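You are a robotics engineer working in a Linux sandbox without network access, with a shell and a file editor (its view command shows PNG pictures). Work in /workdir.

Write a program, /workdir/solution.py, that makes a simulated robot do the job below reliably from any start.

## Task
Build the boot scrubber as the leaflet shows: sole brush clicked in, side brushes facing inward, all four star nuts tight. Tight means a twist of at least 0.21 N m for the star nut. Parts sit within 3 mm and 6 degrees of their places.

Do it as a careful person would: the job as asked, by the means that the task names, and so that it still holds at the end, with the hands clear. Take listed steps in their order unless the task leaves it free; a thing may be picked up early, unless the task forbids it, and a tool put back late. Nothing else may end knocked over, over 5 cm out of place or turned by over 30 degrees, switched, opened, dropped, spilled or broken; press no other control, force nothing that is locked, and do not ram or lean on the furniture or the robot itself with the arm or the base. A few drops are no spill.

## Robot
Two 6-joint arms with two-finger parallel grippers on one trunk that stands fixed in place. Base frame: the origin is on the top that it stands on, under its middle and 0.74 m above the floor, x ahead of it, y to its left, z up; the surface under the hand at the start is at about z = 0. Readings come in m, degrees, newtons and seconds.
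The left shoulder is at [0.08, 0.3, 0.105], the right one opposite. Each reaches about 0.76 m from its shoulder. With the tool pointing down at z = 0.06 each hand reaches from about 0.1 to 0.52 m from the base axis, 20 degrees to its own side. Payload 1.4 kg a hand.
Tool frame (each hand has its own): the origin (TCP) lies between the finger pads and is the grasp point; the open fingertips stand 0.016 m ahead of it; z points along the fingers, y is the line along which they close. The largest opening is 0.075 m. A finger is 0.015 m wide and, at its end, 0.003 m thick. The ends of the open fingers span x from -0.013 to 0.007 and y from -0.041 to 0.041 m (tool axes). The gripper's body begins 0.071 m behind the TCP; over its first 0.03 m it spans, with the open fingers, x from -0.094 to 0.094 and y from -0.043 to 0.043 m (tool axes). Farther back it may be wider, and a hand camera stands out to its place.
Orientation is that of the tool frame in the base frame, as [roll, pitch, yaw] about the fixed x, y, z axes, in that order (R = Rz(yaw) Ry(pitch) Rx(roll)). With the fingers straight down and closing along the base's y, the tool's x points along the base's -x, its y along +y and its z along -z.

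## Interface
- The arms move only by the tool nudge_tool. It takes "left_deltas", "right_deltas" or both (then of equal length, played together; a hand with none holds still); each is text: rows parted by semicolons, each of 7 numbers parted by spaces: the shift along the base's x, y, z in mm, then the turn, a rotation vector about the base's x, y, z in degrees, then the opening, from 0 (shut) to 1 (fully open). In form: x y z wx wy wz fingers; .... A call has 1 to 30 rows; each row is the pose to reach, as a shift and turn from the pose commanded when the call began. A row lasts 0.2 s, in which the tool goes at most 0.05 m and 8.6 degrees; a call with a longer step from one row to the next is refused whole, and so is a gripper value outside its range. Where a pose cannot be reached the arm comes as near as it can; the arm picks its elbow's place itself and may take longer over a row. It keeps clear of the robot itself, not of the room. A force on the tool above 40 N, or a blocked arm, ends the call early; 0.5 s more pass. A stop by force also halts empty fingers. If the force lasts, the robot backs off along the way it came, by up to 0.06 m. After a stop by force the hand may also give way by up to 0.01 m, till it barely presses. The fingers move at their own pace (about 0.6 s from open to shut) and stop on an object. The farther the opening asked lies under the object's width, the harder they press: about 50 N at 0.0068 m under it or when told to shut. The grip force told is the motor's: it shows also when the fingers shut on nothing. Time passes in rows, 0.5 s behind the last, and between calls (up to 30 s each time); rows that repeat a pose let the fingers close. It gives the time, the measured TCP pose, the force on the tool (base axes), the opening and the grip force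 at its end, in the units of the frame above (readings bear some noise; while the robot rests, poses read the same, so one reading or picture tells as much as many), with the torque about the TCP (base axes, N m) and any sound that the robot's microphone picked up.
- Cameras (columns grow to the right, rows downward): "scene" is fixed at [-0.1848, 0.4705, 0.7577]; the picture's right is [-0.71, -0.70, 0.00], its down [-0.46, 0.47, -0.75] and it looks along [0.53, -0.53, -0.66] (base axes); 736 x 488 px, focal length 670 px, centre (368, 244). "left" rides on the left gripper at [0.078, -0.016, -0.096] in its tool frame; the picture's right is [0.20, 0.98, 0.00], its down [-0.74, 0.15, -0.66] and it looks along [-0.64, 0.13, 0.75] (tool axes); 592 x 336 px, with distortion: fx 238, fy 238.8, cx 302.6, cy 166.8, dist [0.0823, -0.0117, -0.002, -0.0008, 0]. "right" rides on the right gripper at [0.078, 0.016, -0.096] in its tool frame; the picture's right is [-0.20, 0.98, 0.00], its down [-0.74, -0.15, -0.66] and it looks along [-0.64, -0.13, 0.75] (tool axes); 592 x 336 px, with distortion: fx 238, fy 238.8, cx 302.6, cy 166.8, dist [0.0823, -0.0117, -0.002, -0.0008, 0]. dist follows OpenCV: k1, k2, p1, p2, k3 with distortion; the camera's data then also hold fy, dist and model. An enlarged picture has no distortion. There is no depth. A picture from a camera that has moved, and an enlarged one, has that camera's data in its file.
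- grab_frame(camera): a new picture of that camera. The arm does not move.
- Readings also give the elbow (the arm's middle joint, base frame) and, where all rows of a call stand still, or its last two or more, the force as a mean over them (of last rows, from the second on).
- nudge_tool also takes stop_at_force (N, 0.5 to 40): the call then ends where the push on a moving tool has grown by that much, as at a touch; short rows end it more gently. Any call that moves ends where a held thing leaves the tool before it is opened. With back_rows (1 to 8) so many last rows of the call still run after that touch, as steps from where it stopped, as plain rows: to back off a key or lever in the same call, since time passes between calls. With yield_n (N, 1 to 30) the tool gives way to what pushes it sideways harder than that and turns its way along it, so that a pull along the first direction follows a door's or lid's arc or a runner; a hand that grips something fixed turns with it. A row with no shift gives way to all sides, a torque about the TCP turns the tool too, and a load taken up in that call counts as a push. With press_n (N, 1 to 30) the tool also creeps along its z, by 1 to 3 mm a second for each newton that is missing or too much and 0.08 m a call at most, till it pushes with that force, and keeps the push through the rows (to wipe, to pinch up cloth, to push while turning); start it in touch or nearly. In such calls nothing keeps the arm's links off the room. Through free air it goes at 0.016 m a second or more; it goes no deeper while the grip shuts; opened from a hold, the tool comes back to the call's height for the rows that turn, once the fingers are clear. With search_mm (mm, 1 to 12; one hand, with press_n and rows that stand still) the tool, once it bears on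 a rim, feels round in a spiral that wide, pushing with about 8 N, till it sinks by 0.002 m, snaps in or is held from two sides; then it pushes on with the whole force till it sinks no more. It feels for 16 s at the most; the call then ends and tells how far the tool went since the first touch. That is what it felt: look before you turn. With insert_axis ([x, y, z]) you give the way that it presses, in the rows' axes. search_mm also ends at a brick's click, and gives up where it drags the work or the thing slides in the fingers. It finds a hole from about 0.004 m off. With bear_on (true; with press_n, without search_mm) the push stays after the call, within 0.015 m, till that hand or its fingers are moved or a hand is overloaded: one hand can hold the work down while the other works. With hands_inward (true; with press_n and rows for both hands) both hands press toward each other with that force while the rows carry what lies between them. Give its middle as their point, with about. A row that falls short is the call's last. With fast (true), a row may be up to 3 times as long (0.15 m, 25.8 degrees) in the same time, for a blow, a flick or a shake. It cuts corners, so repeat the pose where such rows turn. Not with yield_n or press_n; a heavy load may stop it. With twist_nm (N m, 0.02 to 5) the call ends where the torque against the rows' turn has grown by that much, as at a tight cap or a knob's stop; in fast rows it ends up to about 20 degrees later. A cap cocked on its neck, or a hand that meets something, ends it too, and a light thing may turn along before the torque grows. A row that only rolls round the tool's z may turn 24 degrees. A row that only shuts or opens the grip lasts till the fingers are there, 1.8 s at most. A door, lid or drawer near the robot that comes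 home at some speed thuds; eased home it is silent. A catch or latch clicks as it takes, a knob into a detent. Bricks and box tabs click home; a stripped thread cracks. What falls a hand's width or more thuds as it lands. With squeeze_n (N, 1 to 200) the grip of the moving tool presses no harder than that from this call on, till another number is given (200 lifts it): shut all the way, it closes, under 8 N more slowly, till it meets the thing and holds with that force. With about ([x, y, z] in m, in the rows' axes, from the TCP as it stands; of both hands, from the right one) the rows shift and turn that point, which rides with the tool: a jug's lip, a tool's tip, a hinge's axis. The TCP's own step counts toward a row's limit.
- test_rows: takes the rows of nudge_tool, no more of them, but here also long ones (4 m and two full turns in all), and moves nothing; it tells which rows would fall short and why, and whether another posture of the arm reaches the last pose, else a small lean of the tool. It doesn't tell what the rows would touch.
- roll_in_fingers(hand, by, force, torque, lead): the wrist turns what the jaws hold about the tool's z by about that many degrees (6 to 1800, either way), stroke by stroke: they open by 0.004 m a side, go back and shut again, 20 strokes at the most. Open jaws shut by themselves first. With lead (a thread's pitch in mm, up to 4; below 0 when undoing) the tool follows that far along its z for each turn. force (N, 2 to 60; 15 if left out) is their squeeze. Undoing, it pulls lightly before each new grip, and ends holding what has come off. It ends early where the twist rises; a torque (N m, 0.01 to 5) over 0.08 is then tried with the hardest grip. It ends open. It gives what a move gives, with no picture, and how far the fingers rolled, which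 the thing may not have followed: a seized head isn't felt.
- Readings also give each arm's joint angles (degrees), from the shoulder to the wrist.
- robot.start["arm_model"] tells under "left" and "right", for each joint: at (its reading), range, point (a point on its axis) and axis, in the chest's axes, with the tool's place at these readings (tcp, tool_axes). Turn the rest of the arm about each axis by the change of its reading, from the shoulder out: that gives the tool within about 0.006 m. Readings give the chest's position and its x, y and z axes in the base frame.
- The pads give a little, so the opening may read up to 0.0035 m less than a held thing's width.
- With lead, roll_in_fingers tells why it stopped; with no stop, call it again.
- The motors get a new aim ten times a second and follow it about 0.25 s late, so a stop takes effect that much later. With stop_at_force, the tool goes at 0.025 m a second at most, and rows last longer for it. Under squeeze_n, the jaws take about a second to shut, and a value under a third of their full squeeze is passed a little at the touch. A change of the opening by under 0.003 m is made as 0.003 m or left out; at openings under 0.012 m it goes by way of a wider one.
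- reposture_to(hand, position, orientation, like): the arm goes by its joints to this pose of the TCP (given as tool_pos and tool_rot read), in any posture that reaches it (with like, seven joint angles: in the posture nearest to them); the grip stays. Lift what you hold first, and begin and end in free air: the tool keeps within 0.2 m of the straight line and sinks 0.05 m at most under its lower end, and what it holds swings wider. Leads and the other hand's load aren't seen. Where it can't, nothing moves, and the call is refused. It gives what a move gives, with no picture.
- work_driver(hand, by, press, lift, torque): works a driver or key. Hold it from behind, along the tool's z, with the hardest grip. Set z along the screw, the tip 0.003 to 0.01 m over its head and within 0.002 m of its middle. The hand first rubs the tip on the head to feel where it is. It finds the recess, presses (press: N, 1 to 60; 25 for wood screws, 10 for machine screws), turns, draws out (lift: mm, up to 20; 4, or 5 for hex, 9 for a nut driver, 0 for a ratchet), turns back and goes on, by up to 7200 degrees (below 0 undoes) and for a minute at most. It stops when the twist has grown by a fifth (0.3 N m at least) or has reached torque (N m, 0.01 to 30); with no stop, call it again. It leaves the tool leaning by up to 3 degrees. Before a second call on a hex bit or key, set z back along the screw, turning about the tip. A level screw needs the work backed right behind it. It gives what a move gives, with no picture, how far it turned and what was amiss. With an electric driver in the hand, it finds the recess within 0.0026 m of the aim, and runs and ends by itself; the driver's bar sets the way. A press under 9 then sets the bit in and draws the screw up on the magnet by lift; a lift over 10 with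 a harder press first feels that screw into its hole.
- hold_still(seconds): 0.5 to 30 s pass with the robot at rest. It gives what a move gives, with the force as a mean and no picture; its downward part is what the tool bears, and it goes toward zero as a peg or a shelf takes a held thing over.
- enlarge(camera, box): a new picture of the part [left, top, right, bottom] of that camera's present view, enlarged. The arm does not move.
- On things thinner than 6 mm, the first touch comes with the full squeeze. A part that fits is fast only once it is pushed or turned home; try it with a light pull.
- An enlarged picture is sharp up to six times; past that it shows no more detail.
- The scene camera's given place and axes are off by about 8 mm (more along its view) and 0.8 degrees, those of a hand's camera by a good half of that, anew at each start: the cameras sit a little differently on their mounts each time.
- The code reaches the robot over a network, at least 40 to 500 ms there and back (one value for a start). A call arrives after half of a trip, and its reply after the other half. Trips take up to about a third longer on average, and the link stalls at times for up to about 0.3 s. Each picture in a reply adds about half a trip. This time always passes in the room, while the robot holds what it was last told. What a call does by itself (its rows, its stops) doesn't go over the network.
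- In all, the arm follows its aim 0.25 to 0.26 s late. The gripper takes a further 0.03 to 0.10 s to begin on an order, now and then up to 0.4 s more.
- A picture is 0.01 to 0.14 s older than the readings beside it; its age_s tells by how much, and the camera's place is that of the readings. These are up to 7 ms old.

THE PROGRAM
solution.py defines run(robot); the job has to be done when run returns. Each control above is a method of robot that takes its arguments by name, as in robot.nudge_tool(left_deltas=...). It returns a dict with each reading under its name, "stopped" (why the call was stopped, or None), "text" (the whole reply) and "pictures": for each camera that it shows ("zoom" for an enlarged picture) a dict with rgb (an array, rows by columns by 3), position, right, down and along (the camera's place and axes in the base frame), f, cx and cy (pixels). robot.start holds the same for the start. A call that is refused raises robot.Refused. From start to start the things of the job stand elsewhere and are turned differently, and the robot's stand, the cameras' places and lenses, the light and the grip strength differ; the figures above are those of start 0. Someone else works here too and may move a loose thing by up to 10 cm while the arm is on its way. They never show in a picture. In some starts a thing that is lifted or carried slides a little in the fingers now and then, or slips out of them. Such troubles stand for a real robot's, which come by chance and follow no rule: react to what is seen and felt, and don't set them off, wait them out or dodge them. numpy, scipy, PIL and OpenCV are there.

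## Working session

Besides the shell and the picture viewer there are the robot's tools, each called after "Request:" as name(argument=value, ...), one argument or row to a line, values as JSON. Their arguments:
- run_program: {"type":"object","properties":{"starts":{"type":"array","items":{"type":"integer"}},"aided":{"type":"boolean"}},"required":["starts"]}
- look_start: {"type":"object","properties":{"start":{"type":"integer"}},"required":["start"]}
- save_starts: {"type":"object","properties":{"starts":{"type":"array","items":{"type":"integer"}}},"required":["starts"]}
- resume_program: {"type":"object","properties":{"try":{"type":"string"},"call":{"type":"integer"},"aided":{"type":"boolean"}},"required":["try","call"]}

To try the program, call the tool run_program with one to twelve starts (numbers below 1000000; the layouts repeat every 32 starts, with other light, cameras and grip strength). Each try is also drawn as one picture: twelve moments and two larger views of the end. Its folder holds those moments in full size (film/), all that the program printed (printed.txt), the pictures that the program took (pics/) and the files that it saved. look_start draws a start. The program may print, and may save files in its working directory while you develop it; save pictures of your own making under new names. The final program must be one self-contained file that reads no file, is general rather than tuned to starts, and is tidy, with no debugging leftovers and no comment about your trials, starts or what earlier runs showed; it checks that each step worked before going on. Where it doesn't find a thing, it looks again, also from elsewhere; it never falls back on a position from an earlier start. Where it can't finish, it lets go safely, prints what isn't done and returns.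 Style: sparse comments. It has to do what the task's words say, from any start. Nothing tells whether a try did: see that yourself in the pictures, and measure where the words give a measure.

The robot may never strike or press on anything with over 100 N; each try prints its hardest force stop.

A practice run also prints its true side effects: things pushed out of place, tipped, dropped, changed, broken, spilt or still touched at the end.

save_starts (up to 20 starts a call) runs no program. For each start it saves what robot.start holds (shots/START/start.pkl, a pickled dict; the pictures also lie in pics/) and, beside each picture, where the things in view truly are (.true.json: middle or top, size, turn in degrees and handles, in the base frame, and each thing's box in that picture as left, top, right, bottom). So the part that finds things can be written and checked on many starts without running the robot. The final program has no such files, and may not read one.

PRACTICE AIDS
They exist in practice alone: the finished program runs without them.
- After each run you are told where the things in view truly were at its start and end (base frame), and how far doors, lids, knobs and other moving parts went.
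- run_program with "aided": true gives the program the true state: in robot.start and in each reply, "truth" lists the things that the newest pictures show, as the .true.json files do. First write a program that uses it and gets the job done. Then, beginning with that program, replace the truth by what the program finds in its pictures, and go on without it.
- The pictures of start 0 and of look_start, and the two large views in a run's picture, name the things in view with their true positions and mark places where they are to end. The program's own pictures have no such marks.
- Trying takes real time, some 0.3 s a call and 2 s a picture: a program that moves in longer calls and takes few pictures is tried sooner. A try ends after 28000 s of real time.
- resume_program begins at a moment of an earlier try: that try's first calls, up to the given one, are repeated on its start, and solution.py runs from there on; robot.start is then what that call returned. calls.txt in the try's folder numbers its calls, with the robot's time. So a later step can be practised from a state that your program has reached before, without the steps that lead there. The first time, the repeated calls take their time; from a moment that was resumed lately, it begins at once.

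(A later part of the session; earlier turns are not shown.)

```bash
cd /workdir && wc -l src/*.py && ls runs | tail -20 && ls dev
```

```text
   166 src/a_kin.py
   288 src/b_vis.py
   185 src/c_parts.py
   140 src/d_cal.py
   189 src/e_arm.py
   246 src/f_cell.py
   394 src/g_survey.py
   199 src/h_plan.py
   371 src/i_job.py
  2178 total
021_start22
021_start3
021_start30
021_start31
021_start4
021_start6
021_start7
022_start14
022_start3
022_start31
022_start6
023_start1
023_start32
023_start39
023_start40
023_start44
023_start51
023_start54
023_start55
024_start40
af.py
blob.py
cal.pkl
cl.py
col.py
cr.py
dims.py
dl.py
ds.py
ed.py
ext.py
fing.py
fr.py
guard.py
held.py
hooks.py
kin0.py
layouts.py
lib.py
ly.py
m1.py
mont.py
oddness.txt
offline.py
old_h_job.py
p_kin.py
p_models.py
p_probe.py
p_vis.py
pl.py
pl2.py
reg.py
state.sh
sum.sh
t1.py
t10.py
t11.py
t12.py
t13.py
t2.py
t3.py
t4.py
t5.py
t6.py
t7.py
t8.py
t9.py
tools.py
top.py
v
x1.py
x2.py
x3.py
x4.py
x5.py
x6.py
y1.py
y2.py
y3.py
y4.py
y5.py
y6.py
```

```bash
cd /workdir && cat src/a_kin.py src/b_vis.py
```

```text
"""Builds the boot scrubber: sole brush, scraper bar, spacer sleeves, side brushes, star nuts."""
from collections import namedtuple
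from functools import lru_cache
from itertools import permutations

import cv2
import numpy as np
from scipy.linalg import block_diag
from scipy.spatial import ConvexHull
from scipy.spatial.transform import Rotation

HANDS = ("left", "right")
UP = np.array([0.0, 0.0, 1.0])
DEG = np.pi / 180


def rot(v):
    return cv2.Rodrigues(np.asarray(v, float))[0]


def rotvec(R):
    v = np.array([R[2, 1] - R[1, 2], R[0, 2] - R[2, 0], R[1, 0] - R[0, 1]]) / 2
    sin, cos = np.linalg.norm(v), (np.trace(R) - 1) / 2
    return v * np.arctan2(sin, cos) / max(sin, 1e-12) if cos > -0.9 else Rotation.from_matrix(R).as_rotvec()


def rz(a):
    c, s = np.cos(a), np.sin(a)
    return np.array([[c, -s, 0], [s, c, 0], [0, 0, 1.0]])


def ry(a):
    c, s = np.cos(a), np.sin(a)
    return np.array([[c, 0, s], [0, 1.0, 0], [-s, 0, c]])


def rx(a):
    c, s = np.cos(a), np.sin(a)
    return np.array([[1.0, 0, 0], [0, c, -s], [0, s, c]])


def pose(R=None, p=(0, 0, 0)):
    T = np.eye(4)
    if R is not None:
        T[:3, :3] = R
    T[:3, 3] = p
    return T


def inv(T):
    return pose(T[:3, :3].T, -T[:3, :3].T @ T[:3, 3])


def apply(T, P):
    return np.asarray(P, float) @ T[:3, :3].T + T[:3, 3]


def unit(v):
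    v = np.asarray(v, float)
    return v / (np.linalg.norm(v, axis=-1, keepdims=True) + 1e-12)


def wrap(a):
    return (a + np.pi) % (2 * np.pi) - np.pi


def ramp(x, a, b):
    return np.clip((x - a) / (b - a), 0, 1)


def twist(x):
    return pose(rot(x[3:6]), x[:3])


def untwist(T):
    return np.r_[T[:3, 3], rotvec(T[:3, :3])]


def shifted(T, d):
    return pose(T[:3, :3], T[:3, 3] + d)


def backed(T, d):
    return shifted(T, -d * T[:3, 2])


def between(A, B, u):
    return pose(rot(u * rotvec(B[:3, :3] @ A[:3, :3].T)) @ A[:3, :3], A[:3, 3] + u * (B[:3, 3] - A[:3, 3]))


def apart(A, B):
    """Distance and angle between two poses."""
    cos = (np.sum(A[:3, :3] * B[:3, :3]) - 1) / 2
    return np.linalg.norm(A[:3, 3] - B[:3, 3]), np.arccos(np.clip(cos, -1, 1))


def yaw_of(T):
    return np.arctan2(T[1, 0] - T[0, 1], T[0, 0] + T[1, 1])


# ---------------------------------------------------------------- arm geometry

BASE = {"left": np.array([0.06, 0.3, 0.105]), "right": np.array([0.06, -0.3, 0.105])}
Q_LOW = np.radians([-148, -88, 22, -88, -88, -118])
Q_HIGH = np.radians([148, 118, 175, 88, 88, 118])
FLANGE = np.array([[0, 0, 1.0], [0, 1, 0], [-1, 0, 0]])
FORE = np.hypot(0.245, 0.06)
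FORE_TILT = np.arctan2(0.06, 0.245)


def chain(hand, q):
    """Tool pose, and the point and axis of each joint."""
    R1 = rz(q[0])
    R2 = R1 @ ry(q[1])
    R3 = R1 @ ry(q[1] + q[2] - np.pi / 2)
    R4 = R1 @ ry(q[1] + q[2] + q[3] - np.pi / 2)
    R6 = R4 @ rz(q[4]) @ rx(q[5])
    shoulder = BASE[hand] + R1[:, 0] * 0.02
    elbow = shoulder + R2[:, 2] * 0.264
    wrist = elbow + R3 @ [0.245, 0, 0.06]
    centre = wrist + R4[:, 0] * 0.074
    T = pose(R6 @ FLANGE, centre + R6 @ [0.1663, 0, -0.044])
    points = np.array([BASE[hand], shoulder, elbow, wrist, centre, centre])
    return T, points, np.array([UP, R1[:, 1], R1[:, 1], R1[:, 1], R4[:, 2], R6[:, 0]])


def fk(hand, q):
    return chain(hand, q)[0]


def ik(hand, T):
    """Joint angles for a tool pose, limits unchecked; None beyond the arm's length."""
    R6 = T[:3, :3] @ FLANGE.T
    w = T[:3, 3] - R6 @ [0.1663, 0, -0.044] - BASE[hand]
    q1 = np.arctan2(w[1], w[0])
    A = rz(-q1) @ R6
    q5 = np.arcsin(np.clip(A[1, 0], -1, 1))
    pitch = np.arctan2(-A[2, 0], A[0, 0])
    q6 = np.arctan2(-A[1, 2], A[1, 1])
    r = np.hypot(w[0], w[1]) - 0.02 - 0.074 * np.cos(pitch)
    z = w[2] + 0.074 * np.sin(pitch)
    d = np.hypot(r, z)
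    if not 0.05 < d < 0.264 + FORE - 1e-4:
        return None
    q2 = np.arctan2(r, z) - np.arccos((0.264 ** 2 + d * d - FORE ** 2) / (2 * 0.264 * d))
    q3 = np.pi + FORE_TILT - np.arccos((0.264 ** 2 + FORE ** 2 - d * d) / (2 * 0.264 * FORE))
    return np.array([q1, q2, q3, wrap(pitch - q2 - q3 + np.pi / 2), q5, q6])


def margin(q):
    """Degrees to the nearest joint limit."""
    return -90.0 if q is None else float(np.degrees(min((q - Q_LOW).min(), (Q_HIGH - q).min())))


def bearing(hand, point):
    return np.arctan2(*(point - BASE[hand])[1::-1])


def read_pose(reply, hand):
    R = Rotation.from_euler("xyz", reply[hand + "_tool_rot"], degrees=True).as_matrix()
    return pose(R, reply[hand + "_tool_pos"])


def tool_down(heading, lean=0.0):
    """Fingers down, the camera behind them as seen along heading, the tips leaning toward heading."""
    return rz(heading) @ ry(np.pi / 2 - lean) @ FLANGE


# ---------------------------------------------------------------- pictures and shapes

GREEN, WOOD, DARK, METAL, HOLE = range(5)


def sample(img, uv):
    flat = np.ascontiguousarray(uv.reshape(-1, 2), np.float32)
    grid = np.pad(flat, ((0, -len(flat) % 512), (0, 0))).reshape(-1, 512, 2)
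    out = cv2.remap(img, grid, None, cv2.INTER_LINEAR, borderMode=cv2.BORDER_REPLICATE)
    return out.reshape(-1, *img.shape[2:])[:len(flat)].reshape(uv.shape[:-1] + img.shape[2:])


def grey_balance(rgb):
    """Channel gains that make the table neutral."""
    px = cv2.blur(rgb, (5, 5))[::3, ::3].reshape(-1, 3).astype(np.float32) + 4
    px = px[(px.mean(1) > 70) & (px.max(1) < 250)]
    log = np.log(px) - np.log(px).mean(1, keepdims=True)
    mid = np.zeros(3)
    for width in (0.1, 0.07, 0.05, 0.035, 0.025, 0.025):
        w = np.exp(-0.5 * ((log - mid) ** 2).sum(1) / width ** 2) + 1e-12
        mid = w @ log / w.sum()
    return np.exp(-mid).astype(np.float32)


class View:
    """A picture with its lens; T is the camera's pose, hides are shapes (with poses) in the way."""

    def __init__(self, pic, gains):
        axes = np.array([pic["right"], pic["down"], pic["along"]], float).T
        u, _, vt = np.linalg.svd(axes)
        self.T = pose(u @ vt, pic["position"])
        self.f = np.array([pic["f"], pic.get("fy", pic["f"])], float)
        self.c = np.array([pic["cx"], pic["cy"]], float) - 0.5
        self.dist = np.array(pic["dist"], float) if "dist" in pic else None
        self.rgb, self.gains = pic["rgb"], gains
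        self.size = np.array(self.rgb.shape[1::-1])
        self.hides = []

    @lru_cache(maxsize=8)
    def maps(self):
        """Smoothed colour, and how much each pixel looks like each material."""
        img = cv2.GaussianBlur(self.rgb.astype(np.float32) * self.gains, (0, 0), 0.8)
        r, g, b = cv2.split(np.log(img + 6))
        green = ramp(g - np.maximum(r, b * 0.5 + r * 0.5), 0.03, 0.09) * ramp(img[..., 1] - img[..., 0], 2, 5)
        wood = ramp(r - b, 0.2, 0.4) * ramp(g - b, 0.08, 0.2)
        dark = ramp((img[..., 0] + img[..., 1] + img[..., 2]) / 3, 95, 60) * (1 - green) * (1 - wood)
        return img, cv2.merge([green, wood, dark])

    def pixels(self, Pc):
        xy = Pc[..., :2] / np.maximum(Pc[..., 2:], 1e-4)
        if self.dist is not None:
            k1, k2, p1, p2, k3 = self.dist
            x, y = xy[..., 0], xy[..., 1]
            r2 = np.minimum(x * x + y * y, 3.0)
            k = 1 + r2 * (k1 + r2 * (k2 + r2 * k3))
            xy = np.stack([x * k + 2 * p1 * x * y + p2 * (r2 + 2 * x * x),
                           y * k + p1 * (r2 + 2 * y * y) + 2 * p2 * x * y], -1)
        return xy * self.f + self.c

    def project(self, P):
        return self.pixels(apply(inv(self.T), P))

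    def rays(self, uv):
        xy = (np.asarray(uv, float) - self.c) / self.f
        if self.dist is not None:
            xy = cv2.undistortPoints(xy.reshape(-1, 1, 2), np.eye(3), self.dist).reshape(xy.shape)
        return np.concatenate([xy, np.ones_like(xy[..., :1])], -1) @ self.T[:3, :3].T

    def on_plane(self, uv, z):
        d = self.rays(uv)
        return self.T[:3, 3] + d * ((z - self.T[2, 3]) / np.minimum(d[..., 2:], -1e-3))

    def inside(self, uv, border=3):
        return ((uv > border) & (uv < self.size - 1 - border)).all(-1)


def ring(r, n=40, centre=(0, 0)):
    a = np.arange(n) * 2 * np.pi / n
    return np.c_[np.cos(a), np.sin(a)] * np.reshape(r, (-1, 1)) + centre


def rect(x0, x1, y0, y1):
    (x0, x1), (y0, y1) = sorted((x0, x1)), sorted((y0, y1))
    return np.array([[x0, y0], [x1, y0], [x1, y1], [x0, y1]], float)


def rounded(hx, hy, r):
    a = np.linspace(0, np.pi / 2, 9)
    return np.vstack([np.c_[np.cos(a + k * np.pi / 2), np.sin(a + k * np.pi / 2)] * r + [sx * (hx - r), sy * (hy - r)]
                      for k, (sx, sy) in enumerate(((1, 1), (-1, 1), (-1, -1), (1, -1)))])


class Shape:
    """Edge samples and convex solids of a thing; the builders take mm."""

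    def __init__(self, step=3.0):
        self.step = step
        self.rows, self.solids, self.hulls = [], [], []

    def edge(self, a, b, n1, n2, smooth, stuff, weight):
        n = max(1, round(np.linalg.norm(b - a) / self.step))
        for u in (np.arange(n) + 0.5) / n if weight else ():
            self.rows.append([*(a + (b - a) * u) / 1000, *unit(b - a), *n1, *n2, smooth, stuff, weight])

    def solid(self, points, shrink=0.3):
        points = np.array(points, float) / 1000
        planes = ConvexHull(points).equations
        planes = planes[np.unique(planes.round(5), axis=0, return_index=True)[1]]
        self.solids.append((planes, shrink / 1000))
        self.hulls.append(points)
        return self

    def prism(self, poly, z0, z1, stuff, top=1.0, side=1.0, foot=1.0, shrink=0.3):
        nxt = np.roll(poly, -1, 0)
        normals = np.c_[unit((nxt - poly)[:, ::-1] * [1, -1]), np.zeros(len(poly))]
        for i, (a, b, n) in enumerate(zip(poly, nxt, normals)):
            self.edge(np.r_[a, z1], np.r_[b, z1], UP, n, 0, stuff, top)
            self.edge(np.r_[b, z0], np.r_[a, z0], -UP, n, 0, stuff, foot)
            self.edge(np.r_[a, z0], np.r_[a, z1], normals[i - 1], n, len(poly) > 8, stuff, side)
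        hull = poly[np.unique((poly @ ring(1, 16).T + 1e-6 * poly @ ring(1, 16)[:, ::-1].T).argmax(0))]
        hull = poly if len(poly) <= 8 else hull
        return self.solid([[*p, z] for p in hull for z in (z0, z1)], shrink)

    def bore(self, centre, r, z, facing=1, weight=1.5):
        poly = ring(r, 20, centre)[::facing]
        for a, b in zip(poly, np.roll(poly, -1, 0)):
            self.edge(np.r_[a, z], np.r_[b, z], UP * facing, np.zeros(3), 0, HOLE, weight)
        return self

    def done(self):
        rows = np.array(self.rows).reshape(-1, 15)
        self.P, self.D, self.n1, self.n2 = (rows[:, i:i + 3] for i in (0, 3, 6, 9))
        self.smooth, self.stuff, self.weight = rows[:, 12] > 0, rows[:, 13].astype(int), rows[:, 14]
        self.corners = np.vstack(self.hulls)
        self.low, self.high = self.corners.min(0), self.corners.max(0)
        self.middle = (self.low + self.high) / 2
        self.boxes = np.array([[h.min(0), h.max(0)] for h in self.hulls])
        return self

    def gap(self, P, r, within=0.03):
        """The least distance to balls (P, r) in this shape's frame, told up to within."""
        near = (np.maximum(self.low - P, P - self.high).max(1) - r) < within
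        P, r, least = P[near], r[near], within
        for (planes, _), (low, high) in zip(self.solids, self.boxes) if len(P) else ():
            boxed = np.linalg.norm(np.maximum(np.maximum(low - P, P - high), 0), axis=1)
            near = boxed - r < least
            if near.any():
                d = (P[near] @ planes[:, :3].T + planes[:, 3]).max(1)
                least = min(least, (np.where(d > 0, np.maximum(d, boxed[near]), d) - r[near]).min())
        return least

    def blocks(self, eye, P):
        """Which of the points P this shape hides from eye (both in its own frame)."""
        hit = np.zeros(len(P), bool)
        for planes, shrink in self.solids:
            at = planes[:, :3] @ eye + planes[:, 3] + shrink
            slope = (P - eye) @ planes[:, :3].T
            t = -at / np.where(np.abs(slope) < 1e-12, 1e-12, slope)
            enter = np.where(slope < 0, t, 0).max(1)
            leave = np.where(slope >= 0, t, 1).min(1)
            hit |= np.maximum(enter, 0) < np.minimum(leave, 1)
        return hit

    def seen_from(self, eye):
        """Indices of the visible samples, their tangents with the solid on the left, and which are outlines."""
        a = ((eye - self.P) * self.n1).sum(1) > 0
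        b = ((eye - self.P) * self.n2).sum(1) > 0
        i = np.flatnonzero(np.where(self.smooth, a != b, a | b))
        i = i[~self.blocks(eye, self.P[i])]
        return i, self.D[i] * np.where(a[i], 1, -1)[:, None], (a != b)[i]


def joined(parts):
    """One shape made of several, each given with its pose and the weight of its edges."""
    s = Shape()
    for part, T, weight in parts:
        turned = [v @ T[:3, :3].T for v in (part.D, part.n1, part.n2)]
        rows = np.column_stack([apply(T, part.P), *turned, part.smooth, part.stuff, part.weight * weight])
        s.rows += list(rows[rows[:, -1] > 0])
        s.solids += [(planes @ inv(T), shrink) for planes, shrink in part.solids]
        s.hulls += [apply(T, hull) for hull in part.hulls]
    return s.done()


def hidden(view, P, hides):
    out = np.zeros(len(P), bool)
    for shape, T in hides:
        G = inv(T)
        eye, middle = apply(G, view.T[:3, 3]), shape.middle
        Q = apply(G, P)
        d = unit(Q - eye)
        close = np.linalg.norm(np.cross(middle - eye, d), axis=1) < np.linalg.norm(shape.high - middle) + 0.003
        close &= ~out
        if close.any():
            out[close] = shape.blocks(eye, Q[close])
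    return out


def edge_profiles(view, shape, T, reach, hides=()):
    """Edge strength along the normals of a shape at pose T."""
    M = inv(view.T) @ T
    i, D, outline = shape.seen_from(inv(M)[:3, 3])
    Pc = apply(M, shape.P[i])
    uv = view.pixels(Pc)
    keep = (Pc[:, 2] > 0.02) & view.inside(uv)
    keep[keep] = ~hidden(view, apply(T, shape.P[i[keep]]), [*view.hides, *hides])
    i, D, outline, Pc, uv = i[keep], D[keep], outline[keep], Pc[keep], uv[keep]
    if not len(i):
        return None
    along = unit(view.pixels(Pc + 1e-4 * D @ M[:3, :3].T) - uv)
    out = along[:, ::-1] * [-1, 1]
    img, stuffs = view.maps()
    at = uv[:, None] + out[:, None] * np.arange(-reach - 4, reach + 5)[:, None]
    colour = sum(sample(img, at + along[:, None] * s) for s in (-1.5, 0, 1.5)) / 3
    grad = (colour[:, 4:-2] - colour[:, 2:-4]) / (colour[:, 3:-3].mean(2, keepdims=True) * 0.5 + 60)
    sharp = np.sqrt((grad ** 2).sum(2) + 3 * ((grad - grad.mean(2, keepdims=True)) ** 2).sum(2))
    stuff = shape.stuff[i]
    like = np.take_along_axis(sample(stuffs, at), np.minimum(stuff, DARK)[:, None, None], 2)[..., 0]
    inner, outer = like[:, :-6], like[:, 6:]
    trust = np.where(outline[:, None], inner * (1 - 0.6 * outer), 0.6 * inner * outer)
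    trust[stuff == METAL] = 0.8
    trust[stuff == HOLE] = grad[stuff == HOLE].mean(2) > 0
    trust *= view.inside(at[:, 3:-3], 1)
    return dict(i=i, uv=uv, out=out, sharp=sharp, trust=trust)


def match_edges(view, shape, T, reach, hides=()):
    """For each visible sample of the shape, the nearest convincing edge."""
    e = edge_profiles(view, shape, T, reach, hides)
    if e is None:
        return None
    s = e["sharp"]
    mid = s[:, 1:-1]
    offsets = np.arange(-reach, reach + 1)
    worth = mid / (mid + 0.12) * ramp(mid, 0.025, 0.07) * e["trust"][:, 1:-1] * (mid >= s[:, :-2]) * (mid > s[:, 2:])
    k = (worth * np.exp(-0.7 * (offsets / reach) ** 2)).argmax(1)
    n = np.arange(len(k))
    a, b, c = s[n, k], s[n, k + 1], s[n, k + 2]
    shift = offsets[k] + np.clip(0.5 * (a - c) / np.minimum(a - 2 * b + c, -1e-6), -0.5, 0.5)
    return dict(P=shape.P[e["i"]], uv=e["uv"] + e["out"] * shift[:, None], out=e["out"],
                worth=worth[n, k], weight=shape.weight[e["i"]])


class Fit:
    """Fits a shape's pose to the edges in some views, from a guess T with the given spread (in its own frame).

    reaches are the search ranges in metres, round by round. support is the share of edges that were found.
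    """

    def __init__(self, views, shape, T, spread, reaches, hides=(), start=None):
        spread = np.asarray(spread, float)
        prior = np.linalg.inv(spread) if spread.ndim == 2 else np.diag(spread ** -2)
        x = np.zeros(6) if start is None else np.array(start, float)
        self.T, self.x, self.info, self.support, self.count = T @ twist(x), x, np.zeros((6, 6)), 0.0, 0
        for reach in reaches:
            parts = [p for p in (self.rows(v, shape, reach, hides) for v in views) if p is not None]
            if not parts:
                self.support = 0.0
                break
            r, J, scale, weight, worth = (np.concatenate(c) for c in zip(*parts))
            dx = np.zeros(6)
            for shrink in (2.0, 1.4, 1.0, 0.8, 0.7, 0.7):
                w = weight * worth / (1 + ((r + J @ dx) / (scale * shrink)) ** 2) ** 2 / (1.5 * scale) ** 2
                self.info = (J.T * w) @ J
                dx = -np.linalg.solve(prior + self.info, prior @ self.x + (J.T * w) @ r)
            self.T = self.T @ twist(dx)
            self.x = untwist(inv(T) @ self.T)
            near = np.exp(-0.5 * ((r + J @ dx) / np.maximum(scale, 1.2)) ** 2)
            self.support = float((weight * ramp(worth, 0, 0.3) * near).sum() / (weight.sum() + 10))
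            self.count = len(r)
        self.cov = np.linalg.inv(prior + self.info)

    def rows(self, view, shape, reach, hides):
        M = inv(view.T) @ self.T
        depth = max(np.linalg.norm(apply(M, shape.middle)), 0.08)
        px = int(np.clip(reach * view.f[0] / depth, 3, 60))
        m = match_edges(view, shape, self.T, px, hides)
        if m is None:
            return None
        moved = np.array([apply(M @ twist(d), m["P"]) for d in np.vstack([np.zeros(6), np.eye(6) * 1e-5])])
        r = ((view.pixels(moved) - m["uv"]) * m["out"]).sum(2)
        return r[0], (r[1:] - r[0]).T / 1e-5, np.full(len(r[0]), max(0.35 * px, 0.9)), m["weight"], m["worth"]


def best_fit(starts, *args):
    return max((Fit(*args, start=x) for x in starts), key=lambda fit: fit.support)
```

```bash
cd /workdir && cat src/c_parts.py src/d_cal.py
```

```text
# ---------------------------------------------------------------- the parts (mm)

PLATE, STUD_TOP, MID_Y, SLOT_Y = 15.0, 115.0, 14.5, -93.5
STUDS = [(a * 96.0, MID_Y + b * 62.0) for a in (-1, 1) for b in (-1, 1)]


def frame_shape():
    s = Shape(4).prism(rounded(124.45, 112.0, 17.7), PLATE - 10.6, PLATE, GREEN, foot=0.5)
    for at in STUDS:
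        s.prism(ring(3.9, 24, at), PLATE, STUD_TOP - 1.3, METAL, top=0, foot=0)
        s.prism(ring(2.9, 12, at), STUD_TOP - 1.3, STUD_TOP - 0.3, METAL, side=0, foot=0)
    for a in (-1, 1):
        for b in (-1, 1):
            s.prism(rect(a * 27.6, a * 31, MID_Y + b * 50, MID_Y + b * 80.7), PLATE, PLATE + 4.8, GREEN, .5, .5, .5)
            s.prism(rect(a * 65, a * 80.5, SLOT_Y + b * 3, SLOT_Y + b * 8.9), PLATE, PLATE + 24, GREEN, .6, .6, .6)
        s.prism(rect(-27.6, 27.6, MID_Y + a * 80.7, MID_Y + a * 84.2), PLATE, PLATE + 4.8, GREEN, .5, .5, .5)
        s.prism(rect(a * 80.5, a * 87.8, SLOT_Y - 8.9, SLOT_Y + 8.9), PLATE, PLATE + 24, GREEN, .6, .6, .6)
    return s.done()


def sole_shape():
    s = Shape().prism(rect(-27, 27, -80, 80), 0, 17.5, WOOD)
    return s.prism(rect(-23, 23, -60, 60), 17.5, 46, DARK, 0, 0, 0, shrink=-1.5).done()


def side_shape():
    s = Shape().prism(rect(-26, -2, -88, 88), 0, 44, WOOD).prism(rect(-2, 26, -80, 80), 3, 41, WOOD, 0, 0, 0)
    for y in (-62, 62):
        s.bore((-14, y), 4.8, 44).bore((-14, y), 4.8, 0, -1)
    return s.done()


def stand_shape(bar):
    s = Shape().prism(rect(-65, 65, -30, 30), 0, 8.5, WOOD)
    if bar:
        s.prism(rect(-80, 80, -2.5, 2.5), 8.5, 53.5, METAL, foot=0)
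    for a in (-1, 1):
        for b in (-1, 1):
            s.prism(rect(a * 40, a * 60, b * 3.6, b * 16), 8.5, 24.5, WOOD)
    return s.done()


def nut_shape():
    a = np.arange(56) * 2 * np.pi / 56
    star = ring(13.67 + 1.76 * np.cos(7 * a) + 0.27 * np.cos(14 * a), 56)
    s = Shape(1.5).prism(star, 5.5, 17.5, DARK, side=0.4, foot=0.7, shrink=2.5).prism(ring(9.2, 24), 0, 5.5, DARK, top=0)
    return s.bore((0, 0), 4.1, 17.5).done()


def board_shape():
    s = Shape(5).prism(rect(-210, 210, -27.5, 27.5), 0, 8.5, WOOD)
    for k in range(8):
        s.prism(ring(3.45, 12, ((k - 3.5) * 50, 0)), 8.5, 19.5, WOOD)
    return s.done()


def leaflet_shape():
    s = Shape(8).solid([[x, y, z] for x in (-210, 210) for y, z in ((0, 0), (193, 0), (134, 265))], 2)
    face = np.array([[-210, 0, 0], [210, 0, 0], [210, 134, 265], [-210, 134, 265]])
    for a, b in zip(face, np.roll(face, -1, 0)):
        s.edge(a, b, unit([0, -265, 134]), np.zeros(3), 0, METAL, 1)
    return s.done()


SHAPES = {
    "frame": frame_shape(),
    "sole brush": sole_shape(),
    "scraper bar": Shape().prism(rect(-80, 80, -2.5, 2.5), 0, 45, METAL).done(),
    "sleeve": Shape(1.5).prism(ring(9.0), 0, 38, METAL).bore((0, 0), 4.4, 38).bore((0, 0), 4.4, 0, -1).done(),
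    "side brush": side_shape(),
    "nut": nut_shape(),
    "stand": stand_shape(False),
    "stand and bar": stand_shape(True),
    "board": board_shape(),
    "leaflet": leaflet_shape(),
    "wall": Shape().prism(rect(-1500, 1500, 0, 300), 0, 1500, WOOD, 0, 0, 0).done(),
}


def fixtures(guard):
    """The robot's own mounts and its camera pole; guard is the room that it keeps round them."""
    s = Shape().prism(ring(48 + guard / 3, 12), 0, 35 + guard / 3, METAL, 0, 0, 0)
    s.solid([[x + dx, y, z] for x, y in ring(30 + guard * 0.7, 8) for dx, z in ((0, 30), (-160, 543))])
    for y in (-300, 300):
        s.prism(ring(50 + guard, 12, (60, y)), 0, 150 + guard, METAL, 0, 0, 0)
        s.prism(rect(20, 100, y - 100, y + 100), 0, 8, METAL, 0, 0, 0)
    return s.done()


def finger_shape(side):
    """One finger in the tool's frame when shut, a little larger than life."""
    cuts = ((18, -14, 7, 4), (-46, -60, 7, 29), (-70, -95, 7, 29))
    return Shape().solid([[x, side * y, z] for z, x0, x1, t in cuts for x in (x0, x1) for y in (0, t)], -1).done()


def finger_outline():
    """The outlines of the open fingers, as their camera sees them."""
    line = np.array([[7.29, 18.87, -42], [7.14, 7.27, -14], [6.84, 4.74, 1], [6.81, 2.1, 15],
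                     [4, 0, 13.73], [-3.99, 0, 13.61], [-15.19, -0.14, 1], [-39.08, 1.38, -26]]) + [0, 37.45, 0]
    s = Shape(1.5).solid(np.eye(4)[:, :3])
    for points in (line, line[::-1] * [1, -1, 1]):
        for k in (0, 1, 2, 4, 5, 6):
            s.edge(points[k], points[k + 1], np.array([0.6, 0, -0.8]), np.zeros(3), 0, HOLE, 1)
    return s.done()


def finger_balls():
    balls = []
    for z in (12, 7, 1, -6, -14, -23, -33, -44, -56):
        r = max(np.interp(-z, [-15, -1, 14, 42, 48], [3, 5, 8, 20, 27]) / 2, 2.5)
        back = np.interp(-z, [-14, -1, 26, 39, 49], [-5, -16, -44, -66, -95])
        balls += [[x, r - 0.5, z, r] for x in np.linspace(back + r, 7 - r, int((7 - back) / (1.6 * r)) + 1)]
    return np.array(balls) / 1000


def filled(shape):
    """Balls that roughly fill a shape's bounding box."""
    size = shape.high - shape.low
    r = min(size.min() / 2, 0.009)
    axes = [np.linspace(a + r, b - r, int((b - a - 2 * r) / 0.016) + 2) for a, b in zip(shape.low, shape.high)]
    P = np.unique(np.stack(np.meshgrid(*axes), -1).reshape(-1, 3).round(5), axis=0)
    return np.c_[P, np.full(len(P), r)]


FIXTURES, GUARDED = fixtures(0), fixtures(20)
LIMB = Shape().prism(ring(45, 6), -45, 310, METAL, 0, 0, 0).done()
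FINGERS = {side: finger_shape(side) for side in (-1, 1)}
FINGER_BALLS, FINGER_OUTLINE = finger_balls(), finger_outline()
PALM = Shape().prism(rect(-95, 8, -60, 60), -190, -60, DARK, 0, 0, 0).done()
PALM_BALLS = np.array([[x, y, -80, 19] for x in (-76, -45, -14) for y in (-36, -12, 12, 36)]
                      + [[-44, 0, z, r] for z, r in ((-112, 34), (-145, 38), (-175, 42))]
                      + [[x, 0, -120 + (x + 14) * 0.26, 10] for x in (0, 18, 36, 54)]) / 1000
BALLS = {kind: filled(shape) for kind, shape in SHAPES.items() if kind not in ("wall", "leaflet", "frame")}


class Thing:
    def __init__(self, kind, T):
        self.kind, self.shape, self.T = kind, SHAPES[kind], T
        self.goal, self.seat, self.place = None, None, None
        self.checked, self.turned = False, 0.0

    def middle(self):
        return apply(self.T, self.shape.middle)


def mm(x, y, z, turn=0.0):
    return pose(rz(turn * DEG), np.array([x, y, z]) / 1000)


def grips(heading, leans, best, height, along=0, pad=0):
    """Tool poses on a part, each with a cost; height is that of the lowest fingertip."""
    out = []
    for lean in np.radians(leans):
        z = height + 14.5 * np.cos(lean) + max(7 * np.sin(lean), -7 * np.sin(lean))
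        at = rz(heading * DEG) @ [-along - pad * np.sin(lean), 0, z] / 1000
        out.append((pose(tool_down(heading * DEG, lean), at), abs(lean / DEG - best) / 25))
    return out


def turns(n):
    return [pose(rz(2 * np.pi * k / n)) for k in range(n)]


GRIPS = {
    "sole brush": grips(90, range(-20, 41, 10), 10, 3, 21),
    "scraper bar": grips(0, range(-20, 46, 10), 15, 17, 21),
    "sleeve": grips(0, range(-20, 51, 10), 20, 14),
    "side brush": sum((grips(a, range(-30, 41, 10), 10, 11) for a in (90, -90)), []),
    "nut": grips(0, (-20, -10, 0, 5, 10, 15, 20, 25, 30, 35, 40, 45), 10, 4, 1.5, 10),
}
ALIKE = {"sole brush": turns(2), "scraper bar": turns(2), "sleeve": turns(18), "side brush": turns(1), "nut": turns(14)}
FLIPS = {"sleeve": pose(rx(np.pi), [0, 0, 0.038]), "side brush": pose(rx(np.pi), [0, 0, 0.044])}
ROUND = ("sleeve", "nut")
WEIGHT = {"sole brush": 1.7, "scraper bar": 2.8, "sleeve": 0.3, "side brush": 1.8, "nut": 0.2}
SEATS = {
    "sole brush": [mm(0, MID_Y, PLATE + 1.3)],
    "scraper bar": [mm(0, SLOT_Y, PLATE)],
    "sleeve": [mm(x, y, PLATE + 0.5) for x, y in STUDS],
    "side brush": [mm(-82, MID_Y, PLATE + 38.8), mm(82, MID_Y, PLATE + 38.8, 180)],
    "nut": [mm(x, y, PLATE + 82.3) for x, y in STUDS],
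}
ENTRY = {"sole brush": 0.004, "scraper bar": 0.024, "sleeve": 0.1, "side brush": 0.062, "nut": 0.018}
LIFTS = {"sleeve": (0, 0.015, 0.03), "nut": (0.008,)}


# ---------------------------------------------------------------- calibration

PLAY = np.radians([-0.13, -0.04, 0, -0.03, -0.07, -0.07])
SLOP = np.radians([0.06, 0.04, 0.04, 0.07, 0.07, 0.07])


def adjoint(T):
    R, (x, y, z) = T[:3, :3], T[:3, 3]
    return np.block([[R, np.array([[0, -z, y], [z, 0, -x], [-y, x, 0]]) @ R], [np.zeros((3, 3)), R]])


def levers(q):
    fore = FORE * np.cos(q[1] + q[2] - np.pi / 2 - FORE_TILT)
    return np.array([0.264 * np.sin(q[1]) + 0.75 * fore, fore])


class Calibration:
    """The errors of the cameras and arms, from sightings of landmarks.

    Each arm has joint offsets (6), a base shift (3), a camera mount error (6), sag (2) and a base tilt (2).
    Each landmark has a place (x, y, yaw), known by its index in x; the frame's is 0.
    """

    SLOT = {"scene": 3, "left": 9, "right": 28}

    def __init__(self, start):
        self.scene = View(start["pictures"]["scene"], 1).T
        self.mount = {h: inv(read_pose(start, h)) @ View(start["pictures"][h], 1).T for h in HANDS}
        arm = np.r_[np.radians([0.8, 0.8, 0.8, 4, 1.5, 4]), [0.011] * 3, 0.0025, 0.0025, 0.006, [0.3 * DEG] * 3,
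                    0.012, 0.017, [0.25 * DEG] * 2]
        self.cov = np.diag(np.r_[0.05, 0.05, 0.2, 0.006, 0.006, 0.012, [0.6 * DEG] * 3, arm, arm] ** 2)
        self.x = np.r_[np.zeros(9), np.tile(np.r_[np.zeros(15), 0.017, 0.03, 0, -0.85 * DEG], 2)]
        self.sightings = []
        self.settle()

    def settle(self):
        """Folds the sightings so far into the prior."""
        self.mean, self.prior, self.sightings = self.x.copy(), np.linalg.inv(self.cov), []

    def new_landmark(self, place):
        self.x = np.r_[self.x, place[:2, 3], yaw_of(place)]
        self.mean = np.r_[self.mean, self.x[-3:]]
        self.cov = block_diag(self.cov, np.diag([0.008, 0.008, 0.03]) ** 2)
        self.prior = block_diag(self.prior, np.diag([2500, 2500, 100]))
        return len(self.x) - 3

    def loosen(self, spread, place=None):
        """Allows for the frame having shifted."""
        if place is not None:
            self.x[:3] = *place[:2, 3], yaw_of(place)
        self.cov[:3, :3] += np.diag([spread, spread, spread * 8]) ** 2
        self.settle()

    def sight_fingers(self, hand, views):
        """Finds how a hand's camera sits, from its pictures of the open fingers."""
        k = slice(self.SLOT[hand] + 9, self.SLOT[hand] + 15)
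        A = adjoint(self.mount[hand])
        for view in views:
            view.T, view.hides = self.mount[hand], []
        fit = best_fit([A[:, 2] * d for d in np.arange(-3, 4) * 0.006], views, FINGER_OUTLINE, np.eye(4),
                       A @ self.cov[k, k] @ A.T, [0.008, 0.005, 0.003, 0.002, 0.001, 0.001, 0.001])
        if fit.support > 0.5:
            self.mount[hand] = inv(fit.T) @ self.mount[hand]
            self.cov[k, k] = np.diag(np.r_[0.0002, 0.0002, 0.0006, [0.08 * DEG] * 3] ** 2)
            self.settle()
        return fit

    def place(self, mark=0):
        return pose(rz(self.x[mark + 2]), [*self.x[mark:mark + 2], 0])

    def errors(self, hand):
        return self.x[self.SLOT[hand]:][:19]

    def true_joints(self, hand, q):
        p = self.errors(hand)
        return q + p[:6] + np.r_[0, p[15:17] * levers(q), 0, 0, 0]

    def base(self, hand):
        p = self.errors(hand)
        R = rx(p[17]) @ ry(p[18])
        return pose(R, BASE[hand] - R @ BASE[hand] + p[6:9])

    def chain(self, hand, q):
        """The true tool pose, joint points and joint axes at these readings."""
        B, (T, points, axes) = self.base(hand), chain(hand, self.true_joints(hand, q))
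        return B @ T, apply(B, points), axes @ B[:3, :3].T

    def tool(self, hand, q):
        return self.base(hand) @ fk(hand, self.true_joints(hand, q))

    def joints(self, hand, T):
        """The readings at which the tool truly is at T."""
        q = ik(hand, inv(self.base(hand)) @ T)
        return None if q is None else 2 * q - self.true_joints(hand, q)

    def eye(self, hand):
        return self.mount[hand] @ twist(self.errors(hand)[9:15])

    def camera(self, name, q=None):
        """A camera's pose, how it moves with the parameters, and its unexplained spread (twists in the room)."""
        J, k = np.zeros((6, len(self.x))), self.SLOT[name]
        if name == "scene":
            C = self.scene @ twist(self.x[3:9])
            J[:, 3:9] = adjoint(C)
            return C, J, np.zeros((6, 6))
        T, points, axes = self.chain(name, q)
        C, joints = T @ self.eye(name), np.c_[np.cross(points, axes), axes].T
        foot = adjoint(pose(None, points[0]))
        J[:, k:k + 19] = np.c_[joints, foot[:, :3], adjoint(C), joints[:, 1:3] * levers(q), foot[:, 3:5]]
        return C, J, joints * SLOP ** 2 @ joints.T

    def expected(self, name, q, mark=0):
        """A landmark's pose in a camera, how it moves with the parameters and its unexplained spread."""
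        C, J, slop = self.camera(name, q)
        F = self.place(mark)
        A = adjoint(inv(F))
        J = -A @ J
        J[:2, mark:mark + 2], J[5, mark + 2] = F[:2, :2].T, 1
        rough = [0.0007] * 3 + [0.012, 0.012, 0.003] if mark else [0.00015] * 3 + [0.0007] * 3
        return inv(C) @ F, J, A @ slop @ A.T + np.diag(rough) ** 2

    def spread(self, name, q, mark=0):
        _, J, noise = self.expected(name, q, mark)
        return J @ self.cov @ J.T + noise

    def add(self, name, q, M, info, mark=0):
        self.sightings.append((name, q, mark, M, np.linalg.inv(info + np.eye(6) * 25)))
        for softness in (400, 100, 25):
            H, g = self.prior.copy(), self.prior @ (self.x - self.mean)
            for name, q, mark, M, cov in self.sightings:
                expected, J, noise = self.expected(name, q, mark)
                r, W = untwist(inv(M) @ expected), np.linalg.inv(cov + noise)
                if softness < 400 or M is not self.sightings[-1][3]:
                    W = W / (1 + r @ W @ r / softness)
                H += J.T @ W @ J
                g += J.T @ W @ r
            self.cov = np.linalg.inv(H)
            self.x = self.x - self.cov @ g
```

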